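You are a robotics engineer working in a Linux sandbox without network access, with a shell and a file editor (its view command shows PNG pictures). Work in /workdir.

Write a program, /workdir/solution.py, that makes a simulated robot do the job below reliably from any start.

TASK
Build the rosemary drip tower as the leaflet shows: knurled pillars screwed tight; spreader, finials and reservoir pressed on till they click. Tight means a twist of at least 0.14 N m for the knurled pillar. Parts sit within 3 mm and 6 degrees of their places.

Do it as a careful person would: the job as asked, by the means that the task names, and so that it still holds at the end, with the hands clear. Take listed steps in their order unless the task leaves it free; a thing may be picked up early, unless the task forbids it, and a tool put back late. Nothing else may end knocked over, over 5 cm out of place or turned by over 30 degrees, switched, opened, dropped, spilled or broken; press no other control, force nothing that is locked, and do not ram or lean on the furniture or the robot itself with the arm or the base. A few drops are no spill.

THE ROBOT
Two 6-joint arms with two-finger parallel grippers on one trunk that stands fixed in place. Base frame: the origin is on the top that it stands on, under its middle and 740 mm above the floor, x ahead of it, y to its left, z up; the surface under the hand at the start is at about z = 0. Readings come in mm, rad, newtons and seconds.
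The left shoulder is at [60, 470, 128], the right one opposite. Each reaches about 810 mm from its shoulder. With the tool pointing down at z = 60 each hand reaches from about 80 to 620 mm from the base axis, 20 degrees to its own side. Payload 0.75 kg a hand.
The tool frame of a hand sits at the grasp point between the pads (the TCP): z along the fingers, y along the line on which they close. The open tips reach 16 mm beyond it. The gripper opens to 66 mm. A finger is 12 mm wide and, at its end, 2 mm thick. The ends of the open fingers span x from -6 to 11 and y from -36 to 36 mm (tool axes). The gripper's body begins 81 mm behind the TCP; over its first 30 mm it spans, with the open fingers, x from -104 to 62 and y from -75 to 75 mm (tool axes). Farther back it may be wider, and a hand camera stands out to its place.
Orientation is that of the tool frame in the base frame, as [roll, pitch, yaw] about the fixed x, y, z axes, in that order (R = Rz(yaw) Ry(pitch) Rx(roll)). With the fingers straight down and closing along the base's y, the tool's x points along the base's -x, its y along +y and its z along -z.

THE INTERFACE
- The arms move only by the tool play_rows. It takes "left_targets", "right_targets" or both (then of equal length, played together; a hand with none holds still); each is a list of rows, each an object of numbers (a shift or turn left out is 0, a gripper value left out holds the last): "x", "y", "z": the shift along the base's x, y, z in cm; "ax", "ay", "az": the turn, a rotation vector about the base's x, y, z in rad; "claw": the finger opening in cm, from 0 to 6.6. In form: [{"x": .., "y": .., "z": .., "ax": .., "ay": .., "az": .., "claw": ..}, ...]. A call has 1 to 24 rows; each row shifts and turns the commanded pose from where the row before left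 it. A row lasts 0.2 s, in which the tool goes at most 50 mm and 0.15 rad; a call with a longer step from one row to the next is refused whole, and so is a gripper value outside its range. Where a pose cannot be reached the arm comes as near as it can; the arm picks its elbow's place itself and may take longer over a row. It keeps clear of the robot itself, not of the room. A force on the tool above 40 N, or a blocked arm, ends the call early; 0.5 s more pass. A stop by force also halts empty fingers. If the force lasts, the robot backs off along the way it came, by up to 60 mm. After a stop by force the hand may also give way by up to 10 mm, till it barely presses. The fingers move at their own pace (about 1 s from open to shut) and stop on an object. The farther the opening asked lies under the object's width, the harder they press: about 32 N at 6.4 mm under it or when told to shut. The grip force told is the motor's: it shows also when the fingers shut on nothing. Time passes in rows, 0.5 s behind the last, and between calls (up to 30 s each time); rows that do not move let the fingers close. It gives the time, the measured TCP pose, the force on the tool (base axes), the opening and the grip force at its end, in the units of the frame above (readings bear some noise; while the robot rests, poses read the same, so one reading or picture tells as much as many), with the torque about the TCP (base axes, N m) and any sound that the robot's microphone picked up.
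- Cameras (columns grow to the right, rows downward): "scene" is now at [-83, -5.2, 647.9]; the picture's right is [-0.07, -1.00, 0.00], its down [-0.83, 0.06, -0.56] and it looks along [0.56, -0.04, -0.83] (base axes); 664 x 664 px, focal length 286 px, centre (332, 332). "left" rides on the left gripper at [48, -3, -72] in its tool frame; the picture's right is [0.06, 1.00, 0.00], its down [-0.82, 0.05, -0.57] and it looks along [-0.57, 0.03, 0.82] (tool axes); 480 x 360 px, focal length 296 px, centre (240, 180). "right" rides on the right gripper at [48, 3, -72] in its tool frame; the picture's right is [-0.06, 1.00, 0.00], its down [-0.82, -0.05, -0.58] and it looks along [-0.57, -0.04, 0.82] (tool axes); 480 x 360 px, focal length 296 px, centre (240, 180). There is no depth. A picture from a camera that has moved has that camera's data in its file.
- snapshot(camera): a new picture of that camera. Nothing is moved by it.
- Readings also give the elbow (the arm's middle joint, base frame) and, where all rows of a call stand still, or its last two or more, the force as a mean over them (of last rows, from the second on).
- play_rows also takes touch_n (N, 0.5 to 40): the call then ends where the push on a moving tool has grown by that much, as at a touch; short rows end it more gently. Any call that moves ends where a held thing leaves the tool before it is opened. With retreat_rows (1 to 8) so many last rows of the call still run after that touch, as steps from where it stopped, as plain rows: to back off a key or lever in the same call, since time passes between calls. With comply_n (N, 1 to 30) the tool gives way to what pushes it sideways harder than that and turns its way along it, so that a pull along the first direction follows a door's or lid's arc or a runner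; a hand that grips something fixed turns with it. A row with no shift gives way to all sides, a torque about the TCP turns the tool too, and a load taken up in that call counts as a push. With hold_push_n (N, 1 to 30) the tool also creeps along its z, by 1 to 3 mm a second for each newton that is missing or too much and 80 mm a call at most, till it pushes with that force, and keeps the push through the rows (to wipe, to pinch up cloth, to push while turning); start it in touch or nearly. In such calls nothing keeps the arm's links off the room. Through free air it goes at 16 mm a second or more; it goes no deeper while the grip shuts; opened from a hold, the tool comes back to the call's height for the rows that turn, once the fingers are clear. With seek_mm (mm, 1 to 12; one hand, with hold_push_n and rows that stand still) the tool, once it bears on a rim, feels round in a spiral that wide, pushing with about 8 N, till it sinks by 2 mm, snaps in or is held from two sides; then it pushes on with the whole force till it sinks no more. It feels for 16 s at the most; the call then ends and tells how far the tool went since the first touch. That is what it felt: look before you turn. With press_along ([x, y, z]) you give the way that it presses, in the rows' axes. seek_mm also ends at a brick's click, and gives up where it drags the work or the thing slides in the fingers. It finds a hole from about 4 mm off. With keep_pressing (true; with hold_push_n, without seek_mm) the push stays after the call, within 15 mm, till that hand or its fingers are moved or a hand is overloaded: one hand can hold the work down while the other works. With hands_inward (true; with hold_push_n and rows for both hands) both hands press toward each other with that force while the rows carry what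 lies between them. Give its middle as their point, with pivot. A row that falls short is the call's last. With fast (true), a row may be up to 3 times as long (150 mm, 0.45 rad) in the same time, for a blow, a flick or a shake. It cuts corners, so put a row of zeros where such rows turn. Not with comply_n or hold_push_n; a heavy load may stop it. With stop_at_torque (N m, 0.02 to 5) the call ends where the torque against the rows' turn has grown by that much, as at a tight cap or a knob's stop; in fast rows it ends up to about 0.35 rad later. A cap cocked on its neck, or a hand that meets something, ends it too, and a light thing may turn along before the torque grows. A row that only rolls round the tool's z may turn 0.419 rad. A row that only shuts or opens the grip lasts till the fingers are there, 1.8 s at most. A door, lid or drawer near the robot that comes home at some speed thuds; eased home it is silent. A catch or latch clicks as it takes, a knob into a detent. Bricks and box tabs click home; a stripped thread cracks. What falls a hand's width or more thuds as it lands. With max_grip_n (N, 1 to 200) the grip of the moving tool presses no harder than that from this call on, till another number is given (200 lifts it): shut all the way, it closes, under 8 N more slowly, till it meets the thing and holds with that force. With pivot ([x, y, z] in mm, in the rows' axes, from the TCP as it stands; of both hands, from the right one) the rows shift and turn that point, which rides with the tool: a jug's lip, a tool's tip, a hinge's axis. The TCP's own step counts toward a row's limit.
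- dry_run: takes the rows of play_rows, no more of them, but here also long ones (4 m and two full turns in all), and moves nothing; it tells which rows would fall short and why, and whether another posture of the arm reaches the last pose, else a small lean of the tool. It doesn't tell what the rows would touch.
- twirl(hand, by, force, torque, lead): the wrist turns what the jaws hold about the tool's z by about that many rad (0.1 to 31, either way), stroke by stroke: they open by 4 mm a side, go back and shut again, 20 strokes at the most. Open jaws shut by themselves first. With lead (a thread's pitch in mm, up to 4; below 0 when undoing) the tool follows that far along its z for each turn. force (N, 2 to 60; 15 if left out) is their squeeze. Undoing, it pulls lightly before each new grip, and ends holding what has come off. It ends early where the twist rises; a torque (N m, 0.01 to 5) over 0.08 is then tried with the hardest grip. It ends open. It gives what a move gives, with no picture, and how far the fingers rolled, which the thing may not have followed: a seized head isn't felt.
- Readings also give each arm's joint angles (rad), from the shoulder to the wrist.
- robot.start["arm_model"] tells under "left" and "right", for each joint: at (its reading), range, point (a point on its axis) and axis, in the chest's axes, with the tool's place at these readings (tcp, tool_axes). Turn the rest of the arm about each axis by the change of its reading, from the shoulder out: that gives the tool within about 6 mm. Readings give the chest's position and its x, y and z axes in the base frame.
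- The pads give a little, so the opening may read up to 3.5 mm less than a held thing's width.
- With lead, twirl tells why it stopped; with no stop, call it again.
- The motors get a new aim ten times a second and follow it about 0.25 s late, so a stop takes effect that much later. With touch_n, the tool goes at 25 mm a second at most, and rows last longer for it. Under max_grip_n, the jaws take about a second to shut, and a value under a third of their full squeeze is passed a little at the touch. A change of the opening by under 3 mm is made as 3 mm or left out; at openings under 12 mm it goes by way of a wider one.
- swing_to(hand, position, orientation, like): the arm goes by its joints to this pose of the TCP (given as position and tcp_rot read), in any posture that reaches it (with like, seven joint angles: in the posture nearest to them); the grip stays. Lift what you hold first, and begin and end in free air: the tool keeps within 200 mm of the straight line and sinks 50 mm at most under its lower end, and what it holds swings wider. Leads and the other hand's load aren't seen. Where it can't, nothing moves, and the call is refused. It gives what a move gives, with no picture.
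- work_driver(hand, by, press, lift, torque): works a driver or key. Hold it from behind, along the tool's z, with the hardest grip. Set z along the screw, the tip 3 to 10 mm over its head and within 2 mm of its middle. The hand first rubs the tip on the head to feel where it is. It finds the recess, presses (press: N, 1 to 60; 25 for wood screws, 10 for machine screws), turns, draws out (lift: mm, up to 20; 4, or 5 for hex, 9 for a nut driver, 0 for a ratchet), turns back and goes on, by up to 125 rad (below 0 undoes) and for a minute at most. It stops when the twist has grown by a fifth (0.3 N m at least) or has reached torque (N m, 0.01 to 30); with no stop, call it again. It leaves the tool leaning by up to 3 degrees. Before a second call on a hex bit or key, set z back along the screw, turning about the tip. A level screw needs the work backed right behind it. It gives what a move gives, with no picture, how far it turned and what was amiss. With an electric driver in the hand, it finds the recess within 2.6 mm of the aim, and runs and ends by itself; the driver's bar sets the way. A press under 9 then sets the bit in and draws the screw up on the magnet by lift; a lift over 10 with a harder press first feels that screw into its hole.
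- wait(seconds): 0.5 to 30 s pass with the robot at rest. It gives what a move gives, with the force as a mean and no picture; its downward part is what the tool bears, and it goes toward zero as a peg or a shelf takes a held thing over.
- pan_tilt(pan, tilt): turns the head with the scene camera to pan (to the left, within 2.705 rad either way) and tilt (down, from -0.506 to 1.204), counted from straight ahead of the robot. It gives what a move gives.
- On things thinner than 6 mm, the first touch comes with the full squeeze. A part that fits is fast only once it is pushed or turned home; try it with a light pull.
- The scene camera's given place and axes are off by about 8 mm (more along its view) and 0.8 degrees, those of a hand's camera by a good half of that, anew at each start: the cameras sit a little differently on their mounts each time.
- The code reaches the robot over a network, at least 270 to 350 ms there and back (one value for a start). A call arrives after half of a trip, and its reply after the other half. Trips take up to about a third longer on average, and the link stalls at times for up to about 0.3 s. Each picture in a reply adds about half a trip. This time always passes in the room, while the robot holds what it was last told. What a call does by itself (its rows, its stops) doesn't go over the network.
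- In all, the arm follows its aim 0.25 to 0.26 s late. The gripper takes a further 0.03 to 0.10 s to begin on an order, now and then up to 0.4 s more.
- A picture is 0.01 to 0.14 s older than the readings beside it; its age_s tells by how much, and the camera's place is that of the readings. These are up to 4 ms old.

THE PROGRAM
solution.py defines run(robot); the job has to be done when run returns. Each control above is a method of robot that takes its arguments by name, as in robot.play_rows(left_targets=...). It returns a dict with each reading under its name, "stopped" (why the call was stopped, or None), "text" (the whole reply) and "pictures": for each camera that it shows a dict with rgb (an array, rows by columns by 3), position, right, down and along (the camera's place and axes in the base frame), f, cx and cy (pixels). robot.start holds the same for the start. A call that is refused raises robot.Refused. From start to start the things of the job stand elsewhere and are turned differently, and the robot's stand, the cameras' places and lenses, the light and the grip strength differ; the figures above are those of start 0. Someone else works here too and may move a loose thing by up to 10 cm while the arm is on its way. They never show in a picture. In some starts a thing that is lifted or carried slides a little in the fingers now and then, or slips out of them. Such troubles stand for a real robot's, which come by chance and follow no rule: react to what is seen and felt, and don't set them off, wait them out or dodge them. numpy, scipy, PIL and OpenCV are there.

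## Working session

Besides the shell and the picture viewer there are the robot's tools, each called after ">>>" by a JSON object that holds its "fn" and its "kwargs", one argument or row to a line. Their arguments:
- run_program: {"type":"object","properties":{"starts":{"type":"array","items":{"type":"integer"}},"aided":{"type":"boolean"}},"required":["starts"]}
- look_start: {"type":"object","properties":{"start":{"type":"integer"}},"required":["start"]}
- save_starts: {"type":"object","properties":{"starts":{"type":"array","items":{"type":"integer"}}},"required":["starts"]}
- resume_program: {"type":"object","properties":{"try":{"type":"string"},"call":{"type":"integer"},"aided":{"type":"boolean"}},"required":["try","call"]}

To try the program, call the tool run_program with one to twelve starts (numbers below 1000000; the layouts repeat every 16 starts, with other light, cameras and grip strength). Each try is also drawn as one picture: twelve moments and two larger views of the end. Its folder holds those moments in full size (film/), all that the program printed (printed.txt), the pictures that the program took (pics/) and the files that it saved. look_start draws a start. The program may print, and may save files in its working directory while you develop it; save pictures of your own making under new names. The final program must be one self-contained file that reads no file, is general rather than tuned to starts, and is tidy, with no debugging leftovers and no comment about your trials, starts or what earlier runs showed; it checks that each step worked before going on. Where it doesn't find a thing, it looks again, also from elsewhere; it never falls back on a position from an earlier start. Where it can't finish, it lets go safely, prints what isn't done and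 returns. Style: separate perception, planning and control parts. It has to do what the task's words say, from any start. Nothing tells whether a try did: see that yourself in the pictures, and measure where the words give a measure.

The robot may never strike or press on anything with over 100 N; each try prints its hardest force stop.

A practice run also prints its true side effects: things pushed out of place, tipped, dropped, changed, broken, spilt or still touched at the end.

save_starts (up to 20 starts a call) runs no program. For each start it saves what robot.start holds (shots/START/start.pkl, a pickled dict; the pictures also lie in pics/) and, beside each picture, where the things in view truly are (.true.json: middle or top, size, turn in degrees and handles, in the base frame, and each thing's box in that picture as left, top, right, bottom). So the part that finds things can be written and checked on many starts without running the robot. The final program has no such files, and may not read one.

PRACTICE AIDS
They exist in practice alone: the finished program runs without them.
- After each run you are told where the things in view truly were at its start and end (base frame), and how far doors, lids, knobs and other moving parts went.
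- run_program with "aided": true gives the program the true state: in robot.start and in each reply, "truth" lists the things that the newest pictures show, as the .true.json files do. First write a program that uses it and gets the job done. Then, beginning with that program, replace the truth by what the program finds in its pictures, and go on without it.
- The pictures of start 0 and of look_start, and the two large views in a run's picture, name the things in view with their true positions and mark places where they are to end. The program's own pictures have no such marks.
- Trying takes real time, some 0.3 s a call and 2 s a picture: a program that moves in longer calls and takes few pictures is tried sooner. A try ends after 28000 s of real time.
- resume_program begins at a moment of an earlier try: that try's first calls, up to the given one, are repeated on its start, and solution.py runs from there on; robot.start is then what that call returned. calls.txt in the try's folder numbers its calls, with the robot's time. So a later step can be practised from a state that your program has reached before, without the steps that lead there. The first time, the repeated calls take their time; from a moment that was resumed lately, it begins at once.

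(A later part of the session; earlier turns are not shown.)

```bash
cd /workdir && cat src/e_world.py && cat dev/tail.py dev/lib.py && ls runs/044_start75 runs/044_start73 runs/045_start75 && ls runs/044_start73/pics | wc -l
```

```text
# ======================================================================================
# Perception: one Kalman filter for the arms' errors and the places of all things
# ======================================================================================


def lever(R, arm):
    """Turns a nudge in the axes R into the nudge, in base axes, of a point that lies an arm's length off."""
    M = np.zeros((6, 6))
    M[:3, :3] = M[3:, 3:] = R
    M[:3, 3:] = cross(R.T, arm).T
    return M


def covariance(flat, height, tilt, turn):
    return np.diag([flat, flat, height, tilt, tilt, turn]) ** 2


class Hand:
    """Where a hand and its camera truly are for given joint readings.

    Its errors are the joints' offsets, their play (which lasts only near one posture),
    a nudge of the arm's stand and a nudge of the flange.
    """

    PLAY = np.array([0.5, 0.5, 0.7, 1.3, 1.6, 2.5]) / 1000
    DOUBT = np.r_[0.013, 0.008, 0.01, 0.04, 0.035, 0.04, PLAY, 5, 3, 3, [0.005] * 3, [0.7] * 3, [0.006] * 3]

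    def __init__(self, side, first):
        self.side, self.slots = side, slice(first, first + 24)
        self.q, self.opening, self.mount = np.zeros(6), FULLY_OPEN, np.eye(4)
        self.errors = np.zeros((4, 6))
        self.correct(np.zeros(24))

    def correct(self, step):
        self.errors += step.reshape(4, 6)
        self.bends = self.errors[0] + self.errors[1]
        self.stand = nudged(pose(SHOULDER[self.side]), self.errors[2]) @ pose(-SHOULDER[self.side])
        self.flange = nudged(np.eye(4), self.errors[3])
        self.pose = self.pose_at(self.q)

    def frames_at(self, q):
        return self.stand @ link_frames(self.side, q + self.bends)

    def pose_at(self, q):
        return self.frames_at(q)[..., -1, :, :] @ self.flange

    def readings_for(self, T):
        return joints_for(self.side, inverse(self.stand) @ T @ inverse(self.flange)) - self.bends

    def motion(self, about):
        moves = jacobian(self.frames_at(self.q), about)
        return np.c_[moves, moves, lever(np.eye(3), about - SHOULDER[self.side]),
                     lever(self.pose[:3, :3], about - self.pose[:3, 3])]


class Body:
    """A thing whose pose is kept relative to what carries it: the table (None), another body or a hand."""

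    def __init__(self, kind, local, first):
        self.kind, self.local, self.carrier = kind, local, None
        self.slots = slice(first, first + 6)
        self.lost = self.doubtful = self.inspected = self.sought = False

    @property
    def shape(self):
        return SHAPES["squeezed ring" if self.kind == "ring" and isinstance(self.carrier, Hand) else self.kind]

    @property
    def root(self):
        """The lowest body of the stack that this one is in."""
        return self.carrier.root if isinstance(self.carrier, Body) else self

    @property
    def frame(self):
        return self.carrier.pose if self.carrier else np.eye(4)

    @property
    def pose(self):
        return self.frame @ self.local

    @property
    def middle(self):
        return apply(self.pose, self.shape.middle)

    def motion(self, about):
        return lever(self.frame[:3, :3], about - self.pose[:3, 3])

    def correct(self, step):
        self.local = nudged(self.local, step)


class World:
    def __init__(self):
        self.hands = {side: Hand(side, 24 * k) for k, side in enumerate(SIDES)}
        self.bodies = []
        self.spread = np.diag(np.tile(Hand.DOUBT, 2) ** 2)

    def add(self, kind, T, spread):
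        self.bodies.append(Body(kind, T, len(self.spread)))
        self.spread = np.pad(self.spread, (0, 6))
        self.spread[-6:, -6:] = spread
        return self.bodies[-1]

    def present(self):
        return [body for body in self.bodies if not body.root.lost and body.kind != "head"]

    def all_of(self, kind):
        return [body for body in self.bodies if body.kind == kind]

    def put(self, body, T, spread, carrier=None):
        """Forgets all that was known of a body's pose, and sets it anew."""
        body.carrier = carrier
        body.lost = body.doubtful = body.inspected = body.sought = False
        body.local = inverse(body.frame) @ T
        self.spread[body.slots] = self.spread[:, body.slots] = 0
        self.loosen(body, spread)

    def motion(self, thing, about):
        """How a point that rides with a body or a hand moves with each entry of the state."""
        M = np.zeros((6, len(self.spread)))
        while thing:
            M[:, thing.slots] = thing.motion(about)
            thing = getattr(thing, "carrier", None)
        return M

    def relative_motion(self, body, other):
        about = body.pose[:3, 3]
        return self.motion(body, about) - self.motion(other, about)

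    def doubt(self, body, other=None):
        M = self.relative_motion(body, other)
        return M @ self.spread @ M.T

    def loosen(self, body, spread, frame=None):
        """Allows for a chance nudge of the body, about the origin and in the axes of the frame."""
        frame = pose(body.pose[:3, 3]) if frame is None else frame
        M = np.linalg.solve(body.motion(frame[:3, 3]), lever(frame[:3, :3], np.zeros(3)))
        self.spread[body.slots, body.slots] += M @ spread @ M.T

    def hand_over(self, body, carrier):
        T, M = body.pose, self.relative_motion(body, carrier)
        body.carrier = carrier
        body.local = inverse(body.frame) @ T
        M = lever(body.frame[:3, :3].T, np.zeros(3)) @ M
        self.spread[body.slots] = M @ self.spread
        self.spread[:, body.slots] = self.spread @ M.T

    def grasp(self, body, hand):
        """The shutting pads centre a part between them and turn it square to them."""
        self.hand_over(body, hand)
        self.loosen(body, np.diag([0.7, 5, 0.7, 0.1, 0.03, 0.1]) ** 2, hand.pose)
        ends = [(0, 0, -30), (0, 0, 30)] + [(60, 0, 0)] * (not body.shape.round)
        self.confine(body, hand, apply(body.pose, body.shape.middle + ends), hand.pose[:3, 1], hand.pose[:3, 3], 0.5)

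    def confine(self, body, other, points, normal, origin, doubt):
        """Takes in that some points of a body lie in a plane that rides with the other thing."""
        M = np.array([normal @ (self.motion(body, point) - self.motion(other, point))[:3] for point in points])
        self.learn(M, np.eye(len(M)) / doubt ** 2, (origin - points) @ normal / doubt ** 2)

    def surfaces(self, kind, point):
        """The heights of the flat tops at that point on which a loose part could lie."""
        slabs = [(body.shape.solids[0], body.pose) for body in self.present()
                 if body.kind in ("board", "rack", "base", "dark shelf", "pale shelf") and body.kind != kind]
        tops = [T[2, 3] + slab.high[2] for slab, T in slabs
                if slab.distance(apply(inverse(T), point) * LEVEL + UP * 4) < 0]
        return np.array(tops or [0.0])

    def floors(self, kind, point):
        """The heights at which a loose part may stand at that point, in a holder or not."""
        return np.r_[HOLDER_HEIGHTS.get(kind, np.inf), self.surfaces(kind, point)]

    def move_hand(self, hand, q):
        kept = np.exp(-np.linalg.norm(q - hand.q) / 0.6)
        play = np.arange(6, 12) + hand.slots.start
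        hand.q = q
        hand.errors[1] *= kept
        hand.correct(np.zeros(24))
        self.spread[play] *= kept
        self.spread[:, play] *= kept
        self.spread[play, play] += (1 - kept ** 2) * Hand.PLAY ** 2

    def learn(self, M, information, pull):
        """Takes in the evidence that information @ M @ (change of state) = pull."""
        gain = self.spread @ M.T @ np.linalg.inv(np.eye(len(M)) + information @ M @ self.spread @ M.T)
        step = gain @ pull
        self.spread -= gain @ information @ M @ self.spread
        self.spread = (self.spread + self.spread.T) / 2
        for thing in [*self.hands.values(), *self.bodies]:
            thing.correct(step[thing.slots])

    def learn_match(self, body, hand, match):
        """No match counts for more than the shapes' own accuracy allows."""
        M = lever(np.eye(3), body.pose[:3, 3] - body.middle)
        share = 0.3 / body.shape.reach
        farther = np.r_[body.middle - (hand.pose @ hand.mount)[:3, 3], 0, 0, 0] * share
        misfit = covariance(0.2, 0.2, share, share) + np.outer(farther, farther)
        damping = np.linalg.inv(np.eye(6) + match.information @ M @ misfit @ M.T)
        pull = match.pull + match.information @ difference(match.pose, body.pose)
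        self.learn(self.relative_motion(body, hand), damping @ match.information, damping @ pull)

    def screens(self, picture, middle, reach, but=None):
        """The shapes and poses of the bodies that may hide a part of a ball from the camera."""
        sight, found = middle - picture.eye, []
        for body in self.present():
            offset = body.middle - picture.eye
            share = np.clip(offset @ sight / (sight @ sight), 0, 1)
            if body is not but and np.linalg.norm(offset - share * sight) < body.shape.reach + share * reach:
                found.append((body.shape, body.pose))
        return found



# ---- dev harness ----
import pickle, time, os, traceback, copy, types
np.set_printoptions(precision=1,suppress=True,linewidth=190)
NAMES={'tower base':'base','drip saucer':'saucer','herb chamber':'chamber','stem filter':'filter','rosemary basket':'basket','drip nozzle':'nozzle','sealing ring':'ring','reservoir lid':'lid','vent stopper':'stopper','spreader disc':'spreader'}
LOG=[]; LOOKS=[]
_print=print; OUT=open('out.txt','w')
def print(*a,**k): _print(*a,file=OUT,flush=True)
say=print
class Spy:
    def __init__(s,r): s.r=r; s.start=r.start; s.Refused=r.Refused; s.n=0
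    def __getattr__(s,name):
        def call(**kw):
            o=getattr(s.r,name)(**kw); s.n+=1; s.last=o
            LOG.append((s.n,name,kw,{k:v for k,v in o.items() if k not in('pictures','text') and not k.startswith(('chest','head')) and (k!='truth' or name=='snapshot')}))
            ex=[(k,v) for k,v in o.items() if v is not None and not k.startswith(('left_','right_','chest','head','clock','text','pictures','truth','left joints','right joints','arm_model','stopped in','taken','stops so'))]
            if ex: print('   !',s.n,str(ex)[:260],flush=True)
            return o
        return call
class Pk(pickle.Pickler):
    def persistent_id(s,o):
        if isinstance(o,Spy): return ('robot',)
        if isinstance(o,Shape): return ('shape',[k for k in SHAPES if SHAPES[k] is o][0])
        if isinstance(o,type) and globals().get(o.__name__) is o and o.__module__==Spy.__module__: return ('class',o.__name__)
class Un(pickle.Unpickler):
    def persistent_load(s,p): return s.robot if p[0]=='robot' else SHAPES[p[1]] if p[0]=='shape' else globals()[p[1]]
import io
def frozen(o):
    f=io.BytesIO(); Pk(f).dump(o); return f.getvalue()
_look,_track,_take=Sight.study,Sight.track,Sight.take
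def take(s,camera):
    s.seen=[]; global BEFORE; BEFORE=frozen(s) if KEEP else None; p=_take(s,camera); p.n=s.robot.n; return p
def track(s,picture,body,*a,**k):
    m=_track(s,picture,body,*a,**k); s.seen.append((s.world.bodies.index(body),m and (m.support,m.share,m.count))); return m
def look(s,pic,focus,*a,**k):
    before=BEFORE; n=s.robot.n; side=pic.holder.side
    r=_look(s,pic,focus,*a,**k); W=s.world; h=W.hands[side]; truth=s.robot.last.get('truth')
    LOOKS.append(dict(n=n,side=side,focus=W.bodies.index(focus),cam=h.pose@h.mount,mount=h.mount,tool=h.pose,opening=h.opening,wood=s.wood[side],bodies=[(b.kind,b.pose,b.lost) for b in W.bodies],seen=s.seen,truth=truth))
    if KEEP: os.makedirs('looks',exist_ok=True); open(f'looks/{n}.pkl','wb').write(before)
    m=dict(s.seen).get(W.bodies.index(focus)); txt=''
    e0=[W.all_of('base')[0].middle-t['centre'] for t in truth or [] if t['name']=='tower base']; s.e0=e0[0] if e0 else getattr(s,'e0',0)
    for b in [focus]:
        T=[t for t in truth or [] if NAMES.get(t['name'],t['name'])==b.kind]
        if T:
            t=min(T,key=lambda t:np.linalg.norm(b.middle-t['centre']))
            if np.linalg.norm(b.middle-t['centre'])<60 or len(W.all_of(b.kind))==1: txt+=f"err {b.middle-t['centre']-s.e0} tilt {tilt_of(b.pose)/DEG:.0f}/{t['tilt']} z {t['foot_top_z'][0]}"
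    print('    look',n,'%.2f/%.2f'%m[:2] if m else None,txt,' '.join('%s%d'%(W.bodies[i].kind[:3],100*m[0]) for i,m in s.seen[:-1] if m),flush=True)
    return r
Sight.study,Sight.track,Sight.take=look,track,take
_fit=Job.fit
def fit(s,step,number):
    if len(s.tower.get(step.kind,[]))>number: return
    if STOP and step.kind==STOP: raise SystemExit
    open(f'ck{s.robot.n}.pkl','wb').write(frozen(s)); print(f'== {step.kind} {number} call {s.robot.n} cpu {time.process_time():.0f}',flush=True)
    return _fit(s,step,number)
Job.fit=fit
_prep=Job.prepare
Job.prepare=lambda s: s.tower or _prep(s)
def run(robot):
    cv2.setNumThreads(1); spy=Spy(robot); LOG.append((0,'start',{},{k:v for k,v in robot.start.items() if k!='pictures'}))
    try:
        if RESUME:
            u=Un(open(RESUME,'rb')); u.robot=spy; job=u.load(); spy.n=int(RESUME.split('ck')[-1][:-4])
            job.at_work=Fitter(job.arms['left'],job.sight)
        else: job=Job(spy)
        globals().get('experiment',Job.do)(job)
    except SystemExit: pass
    except BaseException: print(traceback.format_exc()); _print(traceback.format_exc()[-300:])
    pickle.dump((LOG,LOOKS),open('log.pkl','wb')); _print('cpu',round(time.process_time()),'calls',spy.n,(' \n'+open('out.txt').read()).splitlines()[-1][:110])
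_do=Job.do
def do(s):
    _do(s); last={}
    for T in [o['truth'] for n,name,kw,o in LOG if o.get('truth')][-8:]+[s.robot.snapshot(camera='scene').get('truth') or []]:
        for t in T: last[t['name']]=t
    if 'tower base' in last:
        b=np.array(last['tower base']['centre']); l=open('out.txt').read().splitlines()[-1]
        print('END',' '.join('%s%s%s'%(k.split()[-1][:4],(np.array(t['centre'])-b)[:2].astype(int),'/%d'%t['tilt'] if t['tilt'] else '') for k,t in last.items() if np.hypot(*(np.array(t['centre'])-b)[:2])<20)); print(l)
Job.do=do
def true_offsets(parts):
    last={}
    for T in [o['truth'] for n,name,kw,o in LOG if o.get('truth')][-6:]:
        for t in T: last[NAMES.get(t['name'],t['name'])]=np.array(t['centre'])[:2]
    return ' '.join(p.kind[:4]+str((last[p.kind]-last['base']).astype(int)) for p in parts if p.kind in last and 'base' in last)
import os; os.environ['OPENBLAS_NUM_THREADS']='1'
import sys,pickle,glob,time
for f in sorted(glob.glob('/workdir/src/*.py')): exec(compile(open(f).read(),f,'exec'))
np.set_printoptions(precision=2,suppress=True,linewidth=190)
NAMES={'tower base':'base','drip saucer':'saucer','herb chamber':'chamber','stem filter':'filter','rosemary basket':'basket','drip nozzle':'nozzle','sealing ring':'ring','reservoir lid':'lid','vent stopper':'stopper','spreader disc':'spreader'}
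def readpose(o,side):
    r,p,y=o[side+'_tcp_rot']; return pose(o[side+'_position'],rot_z(y)@rot_y(p)@rot_x(r))
def truepose(t): return pose([*t['centre'][:2],t['foot_top_z'][0]],rot_z(t['yaw']*DEG))
def draw(pic,items,size=None,pad=10,sc=2,crop=True,screens=()):
    U=[Outline.of(pic,sh,T,[i for i in [*items,*screens] if i[1] is not T]).pixels for sh,T in items]; U=np.vstack(U) if U else np.zeros((0,2))
    lo,hi=(np.maximum(U.min(0)-pad,0).astype(int),(U.max(0)+pad).astype(int)) if crop and len(U) else (np.zeros(2,int),pic.size)
    im=pic.rgb[:,:,::-1].copy(); im[(cv2.morphologyEx(pic.covered,cv2.MORPH_GRADIENT,np.ones((2,2)))>0)]=(255,200,0); im=im[lo[1]:hi[1],lo[0]:hi[0]]
    if size: sc=size/max(im.shape[:2])
    im=cv2.resize(im,None,fx=sc,fy=sc,interpolation=cv2.INTER_CUBIC)
    for p in (U-lo+.5)*sc-.5: cv2.circle(im,(int(p[0]*8),int(p[1]*8)),6,(255,0,255),-1,cv2.LINE_AA,3)
    return im[::-1,::-1].copy() if pic.size[0]==480 else im
def mont(ims,cols,out='/tmp/m.jpg',labels=None):
    h=max(i.shape[0] for i in ims); w=max(i.shape[1] for i in ims)
    M=np.zeros(((len(ims)+cols-1)//cols*h,cols*w,3),np.uint8)
    for k,i in enumerate(ims):
        M[k//cols*h:k//cols*h+i.shape[0],k%cols*w:k%cols*w+i.shape[1]]=i
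        if labels: cv2.putText(M,labels[k],(k%cols*w+3,k//cols*h+13),0,.45,(0,255,255),1)
    cv2.imwrite(out,M)
class Un(pickle.Unpickler):
    robot=None
    def persistent_load(s,p): return s.robot if p[0]=='robot' else SHAPES[p[1]] if p[0]=='shape' else globals()[p[1]]
def thaw(path): return Un(open(f'/workdir/runs/{path}.pkl','rb')).load()
import json
@functools.cache
def runlog(run): return pickle.load(open(f'/workdir/runs/{run}/log.pkl','rb'))
def shot_of(run,n):
    LOG,_=runlog(run); snaps=[l[0] for l in LOG if l[1]=='snapshot']
    files=sorted(glob.glob(f'/workdir/runs/{run}/pics/*.png'),key=lambda f:int(os.path.basename(f).split('_')[0]))
    f=files[len(files)-len(snaps)+snaps.index(n)]; s=json.load(open(f[:-3]+'json')); s['rgb']=cv2.imread(f)[:,:,::-1]; return s
def look_of(run,n):
    L=[l for l in runlog(run)[1] if l['n']==n][0]; p=Picture(shot_of(run,n),L['wood']); p.pose=L['mount']
    for f in finger_points(FINGER_COVER,L['opening']): p.cover(f)
    p.pose=L['cam']; return L,p
class Replay:
    def __init__(s,run,n): s.run,s.n=run,n
    def snapshot(s,camera): return {'pictures':{camera:shot_of(s.run,s.n)}}
def sight_at(run,n):
    Un.robot=Replay(run,n); return thaw(f'{run}/looks/{n}')
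def pics_of(job,run,ns):
    cams={l[0]:l for l in runlog(run)[0] if l[1]=='snapshot'}; out=[]; keep={h:(h.q,h.opening) for h in job.world.hands.values()}
    for n in ns:
        if n in cams:
            c=cams[n][2]['camera']; job.sight.robot=Replay(run,n)
            if c in SIDES: job.world.hands[c].opening=[l[3][c+'_width'] for l in runlog(run)[0] if l[0]<=n and c+'_width' in l[3]][-1]
            out.append(job.sight.take(c))
    for h,(q,o) in keep.items(): job.world.move_hand(h,q); h.opening=o
    return out
def cks_of(run): return sorted(int(f.split('ck')[-1][:-4]) for f in glob.glob(f'/workdir/runs/{run}/ck*.pkl'))
def backdrop_of(run):
    n=cks_of(run)[0]; j=thaw(f'{run}/ck{n}'); j.sight.keep_backdrop(pics_of(j,run,range(n))[:29]); return j.sight.backdrop
runs/044_start73:
calls.txt
film
film.png
pics
printed.txt
solution.py

runs/044_start75:
calls.txt
film
film.png
pics
printed.txt
solution.py

runs/045_start75:
calls.txt
ck70.pkl
film
film.png
log.pkl
out.txt
pics
printed.txt
solution.py
1532
```

```bash
cd /workdir && cat runs/044_start75/printed.txt; echo ------; cat runs/044_start73/printed.txt; echo -----; head -60 runs/045_start75/out.txt
```

```text
A view is left out: there is no room for the camera.
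A view is left out: there is no room for the camera.
Trying again: the filter is not where it should be.
A view is left out: row 1 steps farther than a row can; nothing moved.
A view is left out: stopped in row 4 (left hand): the force on the tool passed its limit at 48 N (the readings are from after the stop); the commanded pose is now the measured one.
Trying again: something is in the hand's way.
A view is left out: stopped in row 10 (left hand): the arm was blocked (hand on something outside); the commanded pose is now the measured one.
A view is left out: stopped in row 23 (left hand): the force on the tool passed its limit at 40 N (the readings are from after the stop); the commanded pose is now the measured one.
A view is left out: stopped in row 6 (left hand): the arm was blocked (hand on something outside); the commanded pose is now the measured one.
A view is left out: stopped in row 8 (left hand): the arm was blocked (hand on something outside); the commanded pose is now the measured one.
The filter is nowhere to be seen.
Trying again: no filter can be found.
Trying again: stopped in row 8 (left hand): the force on the tool passed its limit at 48 N (the readings are from after the stop); the commanded pose is now the measured one.
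Trying again: something is in the hand's way.
Trying again: the filter is not where it should be.
A view is left out: stopped in row 9 (left hand): the arm was blocked (hand on something outside); the commanded pose is now the measured one.
A view is left out: stopped in row 5 (left hand): the arm was blocked (hand on something outside); the commanded pose is now the measured one.
The filter is nowhere to be seen.
Trying again: no filter can be found.
Trying again: stopped in row 1 (left hand): the force on the tool passed its limit at 48 N (the readings are from after the stop); the commanded pose is now the measured one.
Giving up: stopped in row 1 (left hand): the force on the tool passed its limit at 48 N (the readings are from after the stop); the commanded pose is now the measured one. Not fitted: filter, basket, spreader, plain pillar, pale shelf, finial, nozzle, ring, reservoir, lid, stopper.
------
Trying again: the chamber is not where it should be.
Trying again: the filter is not where it should be.
Trying again: stopped in row 9 (right hand): the held thing left the tool; the commanded pose is now the measured one.
A view is left out: there is no room for the camera.
A view is left out: there is no room for the camera.
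The pale shelf is nowhere to be seen.
Trying again: no pale shelf can be found.
A view is left out: there is no room for the camera.
A view is left out: there is no room for the camera.
The pale shelf is nowhere to be seen.
Trying again: no pale shelf can be found.
A view is left out: there is no room for the camera.
A view is left out: there is no room for the camera.
The pale shelf is nowhere to be seen.
Trying again: no pale shelf can be found.
A view is left out: there is no room for the camera.
A view is left out: there is no room for the camera.
The pale shelf is nowhere to be seen.
Trying again: no pale shelf can be found.
A view is left out: there is no room for the camera.
A view is left out: there is no room for the camera.
The pale shelf is nowhere to be seen.
Trying again: no pale shelf can be found.
A view is left out: there is no room for the camera.
A view is left out: there is no room for the camera.
The pale shelf is nowhere to be seen.
Trying again: no pale shelf can be found.
A view is left out: there is no room for the camera.
A view is left out: there is no room for the camera.
The tower is built.
-----
A view is left out: there is no room for the camera.
A view is left out: there is no room for the camera.
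   inspect knurled pillar [424.9 296.4  55.5] [422.3 297.1  61.6] 0 0.60
   inspect filter [ 119.  -144.8   35.1] [ 119.1 -144.1   34.8] 0 0.65
== saucer 0 call 70 cpu 18
    look 73 0.76/0.97 err [0. 0. 0.] tilt 0/0 z 0.0 dar67 pal64 fil56
saucer right 12 cost 10.3 True
    look 77 0.72/1.00 err [ 0.1  0.  -0.3] tilt 0/0 z 0.0 bas79 dar85 res78 pal86 pla90 pla91
    look 79 0.68/1.00 err [ 0.1  0.  -0.3] tilt 0/0 z 0.0 bas77 res73 dar84 pal84 pla88
  width 56.0 57.8 [ 0.   0.3 -0.1] 32.0
    look 86 0.65/0.86 err [0.3 0.4 0.2] tilt 1/0 z 34.0 bas74 res69 dar83 pal82 pla88
  place cost 6.8 [ 1.3  0.4  1.6  0.   0.9 -0.1]
    look 88 0.67/0.86 err [-0.2  0.8  0. ] tilt 0/1 z 51.0 bas78 pla91 knu83 knu90
    look 91 0.64/0.86 err [-0.1  0.7 -0.4] tilt 0/0 z 33.0 bas63 pla90 knu37
      lower -0.3,-0.2,5.1/0 0.1,-0.1,4.2/1 -0.8,0.5,2.7/1 -0.1,0.2,1.1/1 -0.0,0.3,0.8/1 -0.4,-0.1,-0.2/2
    tap [0. 0.] [-0.4 -0.1 -0.2]
    look 103 0.74/1.00 err [ 0.3  0.7 -0.3] tilt 0/0 z 20.0 bas70 pla88 knu50 knu85
  seated [ 0.3 -0.3 -0. ] 0.0
```

```bash
cd /workdir && grep -n "snapshot" runs/044_start73/calls.txt | sed -n 1,3p; grep -n -i "left the tool" runs/044_start73/calls.txt | cut -c1-200; ls runs/044_start73/pics | awk -F_ '$1>=985 && $1<=1075' | sort -n | grep png | tr '\n' ' '
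```

```text
3:3 7.7 s snapshot
5:5 10.9 s snapshot
7:7 13.7 s snapshot
991_right.png 999_right.png 1001_right.png 1003_right.png 1005_right.png 1007_right.png 1010_right.png 1012_right.png 1014_right.png 1016_right.png 1018_right.png 1020_right.png 1023_left.png 1025_left.png 1027_left.png 1029_left.png 1031_left.png 1033_left.png 1035_left.png 1037_left.png 1039_left.png 1041_left.png 1043_left.png 1046_right.png 1048_right.png 1050_right.png 1052_right.png 1055_right.png 1057_right.png 1059_right.png 1061_right.png 1063_right.png 1065_right.png 1067_right.png 1069_scene.png 1071_right.png 1073_right.png 1075_right.png 
```

```bash
cd /workdir && sed -n 985,1010p runs/044_start73/calls.txt | cut -c1-160; cd runs/044_start73/pics; python /workdir/dev/mont.py /tmp/m.jpg 3 0.9 1 991_right.png 999_right.png 1001_right.png 1003_right.png 1005_right.png 1069_scene.png; cat /workdir/dev/mont.py
```

```text
985 1549.0 s play_rows
986 1549.3 s snapshot
987 1551.6 s play_rows
988 1551.9 s snapshot
989 1554.2 s play_rows
990 1554.5 s snapshot
991 1560.2 s play_rows
992 1560.5 s snapshot
993 1564.0 s play_rows
994 1564.3 s snapshot
995 1569.2 s play_rows
996 1569.7 s snapshot
997 1571.7 s play_rows
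998 1572.1 s snapshot
999 1574.1 s play_rows
1000 1574.5 s snapshot
1001 1576.5 s play_rows
1002 1576.8 s snapshot
1003 1579.6 s play_rows
1004 1580.0 s snapshot
1005 1593.1 s play_rows
1006 1593.5 s snapshot
1007 1596.6 s play_rows
1008 1597.0 s snapshot
1009 1601.8 s play_rows
1010 1602.1 s snapshot
import sys,cv2,numpy as np,os
# mont.py out cols scale rot files...
out=sys.argv[1]; cols=int(sys.argv[2]); sc=float(sys.argv[3]); rot=int(sys.argv[4]); fs=sys.argv[5:]
ims=[]
for f in fs:
    im=cv2.imread(f)
    if rot: im=im[::-1,::-1].copy()
    im=cv2.resize(im,None,fx=sc,fy=sc,interpolation=cv2.INTER_CUBIC if sc>1 else cv2.INTER_AREA)
    cv2.putText(im,os.path.basename(f)[:-4],(3,14),0,0.45,(0,255,255),1)
    ims.append(im)
h=max(i.shape[0] for i in ims); w=max(i.shape[1] for i in ims)
rows=(len(ims)+cols-1)//cols
M=np.zeros((rows*h,cols*w,3),np.uint8)
for k,i in enumerate(ims): M[k//cols*h:k//cols*h+i.shape[0],k%cols*w:k%cols*w+i.shape[1]]=i
cv2.imwrite(out,M)
```

View /tmp/m.jpg

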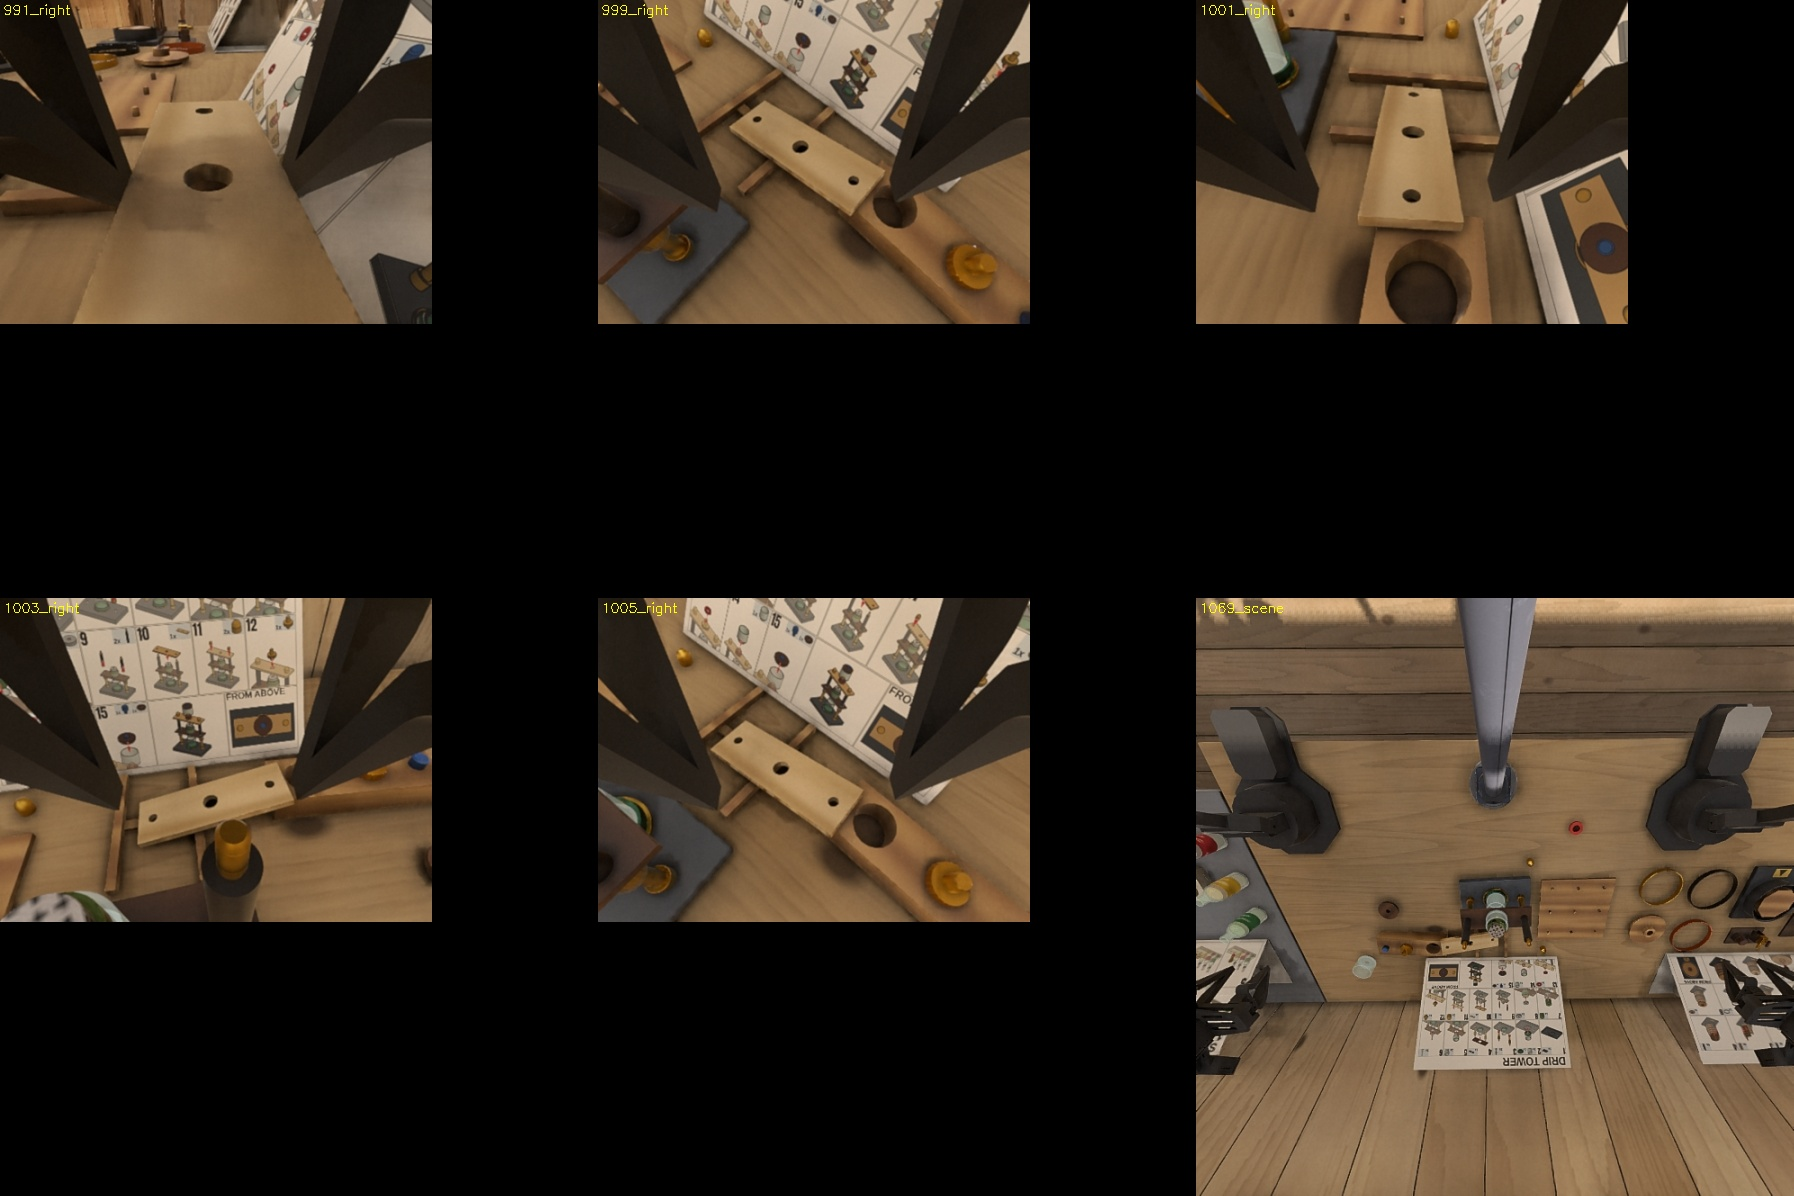

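>>> {"fn": "run_program", "kwargs": {
  "starts": [73],
  "aided": true
}}

```text
start 73: the program ran to its end; ended at 204 s after 115 calls; force stops 0; side effects: none; picture: runs/046_start73/film.png
truly, at the start (base frame, mm): tower base middle [292.0, 5.0, 17.0], turned -87.0 degrees; drip saucer middle [190.0, -256.0, 7.0], turned 131.0 degrees; beaker middle [109.0, -41.0, 26.0], turned 123.0 degrees; plain pillar middle [418.0, 160.0, 58.0], turned -89.0 degrees; plain pillar middle [344.0, 158.0, 58.0], turned -89.0 degrees; dark shelf middle [404.0, -10.0, 16.0], turned -90.0 degrees; pale shelf middle [480.0, -10.0, 16.0], turned -90.0 degrees; herb chamber middle [513.0, -264.0, 31.0], turned -89.0 degrees; stem filter middle [598.0, -269.0, 35.0], turned -26.0 degrees; rosemary basket middle [247.0, 197.0, 27.0], turned 17.0 degrees; drip nozzle middle [446.0, -259.0, 46.0], turned -93.0 degrees; sealing ring middle [105.0, 199.0, 4.0], turned 34.0 degrees; reservoir lid middle [332.0, -298.0, 8.0], turned -43.0 degrees; vent stopper middle [443.0, -319.0, 41.0], turned -93.0 degrees; knurled pillar middle [416.0, 300.0, 63.0], turned -89.0 degrees; finial middle [487.0, 152.0, 11.0], turned 117.0 degrees
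truly, at the end (base frame, mm): tower base middle [292.0, 5.0, 17.0], turned -87.0 degrees; drip saucer middle [292.0, 4.0, 27.0], turned 131.0 degrees; beaker middle [109.0, -41.0, 26.0], turned 123.0 degrees; plain pillar middle [418.0, 160.0, 58.0], turned -89.0 degrees; plain pillar middle [344.0, 158.0, 58.0], turned -89.0 degrees; dark shelf middle [404.0, -10.0, 16.0], turned -90.0 degrees; pale shelf middle [480.0, -10.0, 16.0], turned -90.0 degrees; herb chamber middle [513.0, -264.0, 31.0], turned -89.0 degrees; stem filter middle [598.0, -269.0, 35.0], turned -26.0 degrees; rosemary basket middle [247.0, 197.0, 27.0], turned 17.0 degrees; drip nozzle middle [446.0, -259.0, 46.0], turned -93.0 degrees; sealing ring middle [105.0, 199.0, 4.0], turned 34.0 degrees; reservoir lid middle [332.0, -298.0, 8.0], turned -43.0 degrees; vent stopper middle [443.0, -319.0, 41.0], turned -93.0 degrees; knurled pillar middle [416.0, 300.0, 63.0], turned -89.0 degrees; finial middle [487.0, 152.0, 11.0], turned 117.0 degrees
cpu 21 calls 115   seated [-0.1 -0.8 -0.1] 0.0
```

```bash
cd /workdir && sed -n 52,110p runs/044_start75/calls.txt | tr '\n' ';' | cut -c1-1500; echo; ls runs/044_start75/pics | awk -F_ '$1>=50 && $1<=140' | sort -n | grep png | tr '\n' ' '; cat src/b_kit.py
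```

```text
52 80.3 s snapshot;53 82.4 s play_rows;54 82.7 s snapshot;55 84.8 s play_rows;56 85.2 s snapshot;57 96.3 s play_rows;58 99.2 s play_rows;59 99.5 s snapshot;60 102.8 s play_rows;61 103.1 s snapshot;62 106.4 s play_rows;63 106.8 s snapshot;64 117.1 s play_rows;65 121.2 s play_rows;66 121.5 s snapshot;67 124.8 s play_rows;68 125.1 s snapshot;69 128.4 s play_rows;70 128.8 s snapshot;71 131.9 s play_rows;72 135.4 s play_rows;73 135.7 s snapshot;74 139.1 s play_rows;75 139.5 s snapshot;76 142.8 s play_rows;77 143.2 s snapshot;78 149.5 s play_rows;79 149.8 s snapshot;80 154.1 s play_rows;81 157.4 s play_rows;82 158.5 s play_rows;83 158.8 s snapshot;84 160.3 s play_rows;85 160.7 s snapshot;86 162.6 s play_rows;87 163.7 s play_rows;88 164.8 s play_rows;89 165.8 s play_rows;90 167.6 s play_rows;91 168.7 s play_rows;92 170.7 s play_rows;93 171.1 s snapshot;94 173.9 s play_rows;95 174.2 s snapshot;96 175.7 s play_rows;97 176.9 s play_rows;98 177.3 s snapshot;99 178.9 s play_rows;100 180.0 s play_rows;101 181.0 s play_rows;102 182.1 s play_rows;103 183.2 s play_rows;104 184.2 s play_rows;105 185.3 s play_rows;106 186.4 s play_rows;107 187.4 s play_rows;108 188.5 s play_rows;109 189.6 s play_rows;110 190.7 s play_rows;

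050_right.png 053_right.png 055_right.png 058_right.png 060_right.png 063_right.png 065_right.png 068_right.png 070_right.png 074_left.png 077_left.png 079_left.png 083_right.png 086_right.png 088_right.png 092_left.png 095_left.png 097_left.png 100_left.png 105_right.png 107_right.png 116_right.png 118_right.png 122_right.png # ======================================================================================
# The kit: its shapes and colours
# ======================================================================================


def rod(paint, radius, bottom, top, bevel=0.0, at=(0, 0)):
    end = [(radius, top - bevel), (radius - bevel, top)] if bevel else [(radius, top)]
    return Lathe(paint, [(0, bottom), (radius, bottom), *end, (0, top)], at)


def tube(paint, inner, outer, bottom, top):
    return Lathe(paint, [(inner, bottom), (outer, bottom), (outer, top), (inner, top)], unseen=[0])


def cup(paint, inner, outer, floor, top):
    return Lathe(paint, [(0, 0), (outer, 0), (outer, top), (inner, top), (inner, floor), (0, floor)], unseen=[4])


def turned(paint, *outline, unseen=()):
    return Shape(Lathe(paint, outline, unseen=unseen))


def shelf(paint, hole):
    return Shape(Slab(paint, (-84.9, -27.9, 0), (84.9, 27.9, 8), [(0, 0, hole), (-SPAN, 0, 5.1), (SPAN, 0, 5.1)]))


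SPAN = 68.0
PEGS = list(itertools.product((-75, 0, 75), (-70, 0, 70)))
DOME = [(9.35 * np.cos(a), 12.4 + 9.3 * np.sin(a)) for a in np.arange(6) * 15 * DEG]
SHAPES = {
    "base": Shape(Slab("slate", (-94.3, -54.4, 0.5), (94.3, 54.4, 19.4)), tube("brass", 30.3, 33.8, 20, 24.5),
                  *[rod("steel", 3.8, 20, 33.5, 1.5, (x, 0)) for x in (-SPAN, SPAN)]),
    "saucer": Shape(cup("green", 25.6, 28.9, 4, 13.4)),
    "beaker": Shape(cup("glass", 21.7, 24.6, 3, 52)),
    "knurled pillar": turned("brass", (0, 0), (10.2, 0), (10.2, 15), (6.8, 15), (6.8, 61.6), (12, 61.6), (12, 87.5),
                             (11, 88.5), (4.3, 88.5), (4.3, 109), (3, 110.3), (0, 110.3)),
    "dark shelf": shelf("walnut", 20.7),
    "chamber": turned("glass", (0, 0), (5.7, 0), (17, 10.4), (20, 10.4), (20, 32.6), (26.1, 32.6), (26.1, 62.4),
                      (22.8, 62.4), (22.8, 35), (17, 35), (17, 13), (0, 13), unseen=[1, 2, 4, 8, 9, 10]),
    "filter": turned("steel", (0, 0), (15.8, 0), (15.8, 5), (4, 5), (4, 68), (2.3, 69.8), (0, 69.8), unseen=[3]),
    "basket": Shape(tube("leaf", 5, 21.4, 0, 37.3)),
    "spreader": Shape(tube("mesh", 4.7, 17.9, 0, 10)),
    "plain pillar": Shape(rod("black", 8.9, 0, 82), rod("brass", 4.3, 82, 100, 1.2)),
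    "pale shelf": shelf("maple", 8.6),
    "finial": turned("brass", (0, 0), (9.35, 0), *DOME, (0, 21.7)),
    "nozzle": turned("brass", (0, 0), (2, 0), (7.4, 8), (7.4, 17.5), (17.3, 17.5), (17.3, 28.5), (7.6, 28.5),
                     (7.6, 46.1), (6, 47.8), (0, 47.8)),
    "ring": Shape(tube("red", 8.05, 15.95, 0, 8)),
    "squeezed ring": Shape(tube("red", 7.9, 15.15, 0, 7.8)),
    "reservoir": Shape(Lathe("glass", [(7.5, 12.5), (28, 12.5), (28, 55), (25.1, 55), (25.1, 15.5), (7.5, 15.5)],
                             unseen=[0, 4, 5]), tube("brass", 7.5, 18.3, 0, 12.5)),
    "lid": turned("walnut", (5.65, 0), (24, 0), (24, 7), (28, 7), (28, 15.3), (5.65, 15.3), unseen=[0, 1]),
    "stopper": turned("blue", (0, 0), (4.5, 0), (4.7, 11.5), (9, 11.5), (9, 22.8), (7.4, 24.9), (0, 24.9)),
    "board": Shape(Slab("beech", (-100, -100, 0), (105, 100, 8)), *[rod("beech", 3.5, 8, 17, at=at) for at in PEGS]),
    "rack": Shape(Slab("beech", (-115, -30, 0), (85, 30, 40), [(-77, 0, 21), (0, 0, 8.5), (60, 0, 5.5)])),
    "rails": Shape(*[Slab("beech", (x - 5, -40, 0), (x + 5, 116, 12)) for x in (-45, 45)]),
    "leaflet": Shape(Slab("paper", (0, -210, 0), (2, 210, 298))),
    "pole": Shape(rod("grey", 56, 0, 78), rod("grey", 36, 78, 230)),
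    "arm stand": Shape(rod("grey", 106, 0, 20), rod("grey", 75, 20, 150), Slab("grey", (-200, -55, 0), (0, 55, 85))),
    "head": Shape(rod("grey", 1, -2, -1)),
}

# The height at which a part stands in its holder before the job.
HOLDER_HEIGHTS = {"knurled pillar": 8, "plain pillar": 8, "dark shelf": 12, "pale shelf": 12, "nozzle": 22, "stopper": 28.4}
HOLDERS = {"board", "rack", "rails"}
# Parts that are apt to land on their heads.
TOP_HEAVY = {"stopper"}


@dataclass(frozen=True)
class Step:
    """A part goes on its host with its foot at a height above the host's.

    The two fit closely over the last depth of the way, and loosely over the lead-in before that.
    A part that clicks home then goes on by its travel; a sleeve or a plug drags all the way.
    """
    kind: str
    host: str
    height: float
    depth: float
    lead_in: float = 0.0
    count: int = 1
    fit: str = "loose"
    travel: float = 0.0

    @property
    def drags(self):
        return self.fit in ("sleeve", "plug")


STEPS = (
    Step("saucer", "base", 20, 4.5),
    Step("beaker", "saucer", 4.8, 8.6),
    Step("knurled pillar", "base", 24, 9.5, count=2, fit="screw"),
    Step("dark shelf", "knurled pillar", 88.3, 22),
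    Step("chamber", "dark shelf", -24.4, 22, lead_in=11),
    Step("filter", "chamber", 13.3, 23, lead_in=27),
    Step("basket", "filter", 23, 47, fit="sleeve"),
    Step("spreader", "filter", 61.4, 8.5, fit="click", travel=1.5),
    Step("plain pillar", "knurled pillar", 96.3, 14, count=2),
    Step("pale shelf", "plain pillar", 82, 18),
    Step("finial", "plain pillar", 91.7, 8.5, count=2, fit="click", travel=1.5),
    Step("nozzle", "pale shelf", -10, 12, lead_in=6),
    Step("ring", "nozzle", 28.4, 19.2),
    Step("reservoir", "nozzle", 37.3, 10, fit="click", travel=1.5),
    Step("lid", "reservoir", 48, 7),
    Step("stopper", "lid", 3.8, 11.5, fit="plug"),
)
BASE_TOP, THREAD_PITCH = 20.0, 1.3
# The joints' play adds up toward the top of a stack. After these steps, some parts are brought so near to the base's
# axis; they are moved together, held by the first.
STACKS = {"spreader": (1.8, "spreader", "basket"), "reservoir": (1.3, "reservoir", "nozzle"),
          "stopper": (1.8, "reservoir", "lid", "stopper")}

# Where a part can be held: its width there, the place along it, and the height that the fingertips reach down to.
SHELF_HOLDS = [(55.8, x, -3) for x in (0, -27, 27, -62, 62)]
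HOLDS = {"saucer": [(57.8, 0, 6.5)], "beaker": [(49.2, 0, 30)], "knurled pillar": [(24, 0, 66)],
         "dark shelf": SHELF_HOLDS, "chamber": [(52.2, 0, 40)], "filter": [(8, 0, 52)], "basket": [(42.8, 0, 29.5)],
         "spreader": [(35.8, 0, 2.8)], "plain pillar": [(17.8, 0, 55), (17.8, 0, 32)], "pale shelf": SHELF_HOLDS,
         "finial": [(18.7, 0, 3)], "nozzle": [(14.6, 0, 31)], "ring": [(31.9, 0, 2)], "reservoir": [(56, 0, 28)],
         "lid": [(56, 0, 8.8)], "stopper": [(17.8, 0, 14.5)]}
# More holds, which serve to move a part that has toppled.
SIDE_HOLDS = {"knurled pillar": [(13.6, 0, 27)], "filter": [(8, 0, 37), (8, 0, 19)], "basket": [(42.8, 0, 13)],
              "plain pillar": [(17.8, 0, 12)], "nozzle": [(34.6, 0, 17.5)], "chamber": [(40, 0, 16)],
              "stopper": [(17.8, 0, 8.5)]}
# The holds and slants (degrees) with which the fingers keep clear of a fitted part's neighbours.
SHIFT_HOLDS = {"spreader": (HOLDS["spreader"][0], (0, 12, 24, 33, 41)), "reservoir": ((56, 0, 13), (56, 64, 72, -60, -70))}
# The squeeze, in N, for parts that a full grip would squash.
GENTLE_GRIPS = {"ring": 4}
# Where a part can be pressed from above: the fingers' opening, the height at which their tips come to rest,
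# and the place across the tips (the tool's x) that bears.
PRESSES = {"basket": (24, 37.3, 7), "spreader": (18, 10, 6), "finial": (8, 20.8, 3.3), "reservoir": (38, 46.5, 3.3),
           "stopper": (6, 24.9, 7.5)}

# Ranges of hue (degrees), saturation and brightness (percent) in a picture balanced on the table's wood.
WOOD = np.array([146.0, 120, 85])
ANY_HUE = (-60, 300)
PAINTS = {
    "slate": [(ANY_HUE, (0, 18), (16, 42))],
    "brass": [((32, 46), (72, 100), (25, 100)), ((40, 48), (60, 100), (60, 100)), ((44, 60), (35, 100), (82, 100))],
    "steel": [(ANY_HUE, (0, 26), (50, 100))],
    "mesh": [(ANY_HUE, (0, 26), (0, 100))],
    "green": [((125, 160), (30, 100), (5, 58)), ((85, 160), (28, 100), (5, 26))],
    "glass": [((50, 200), (3, 22), (57, 100))],
    "walnut": [((8, 24), (22, 55), (22, 42)), ((15, 28), (42, 70), (12, 26))],
    "maple": [((35, 43), (28, 48), (70, 95)), ((36, 41), (45, 56), (45, 75))],
    "leaf": [((68, 100), (36, 80), (22, 85)), ((48, 75), (42, 80), (12, 36))],
    "black": [(ANY_HUE, (0, 65), (0, 23))],
    "red": [((-6, 9), (60, 100), (22, 90))],
    "blue": [((210, 228), (40, 85), (15, 80))],
    "grey": [(ANY_HUE, (0, 30), (0, 80))],
    "paper": [(ANY_HUE, (0, 20), (55, 100))],
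    "beech": [((25, 35), (42, 70), (28, 72))],
}
```

```bash
cd /workdir/runs/044_start75/pics; ls | sort -n | grep png | head -50 | tr '\n' ' '; python /workdir/dev/mont.py /tmp/m.jpg 4 0.9 1 $(ls | sort -n | grep png | awk -F_ '$1>=58 && $1<=100')
```

```text
000_left.png 000_right.png 000_scene.png 004_scene.png 006_left.png 009_left.png 011_left.png 014_left.png 016_left.png 019_left.png 021_left.png 024_left.png 026_left.png 029_left.png 031_left.png 034_left.png 036_left.png 040_right.png 042_right.png 045_right.png 048_right.png 050_right.png 053_right.png 055_right.png 058_right.png 060_right.png 063_right.png 065_right.png 068_right.png 070_right.png 074_left.png 077_left.png 079_left.png 083_right.png 086_right.png 088_right.png 092_left.png 095_left.png 097_left.png 100_left.png 105_right.png 107_right.png 116_right.png 118_right.png 122_right.png 142_right.png 144_right.png 147_right.png 150_right.png 157_right.png 
```

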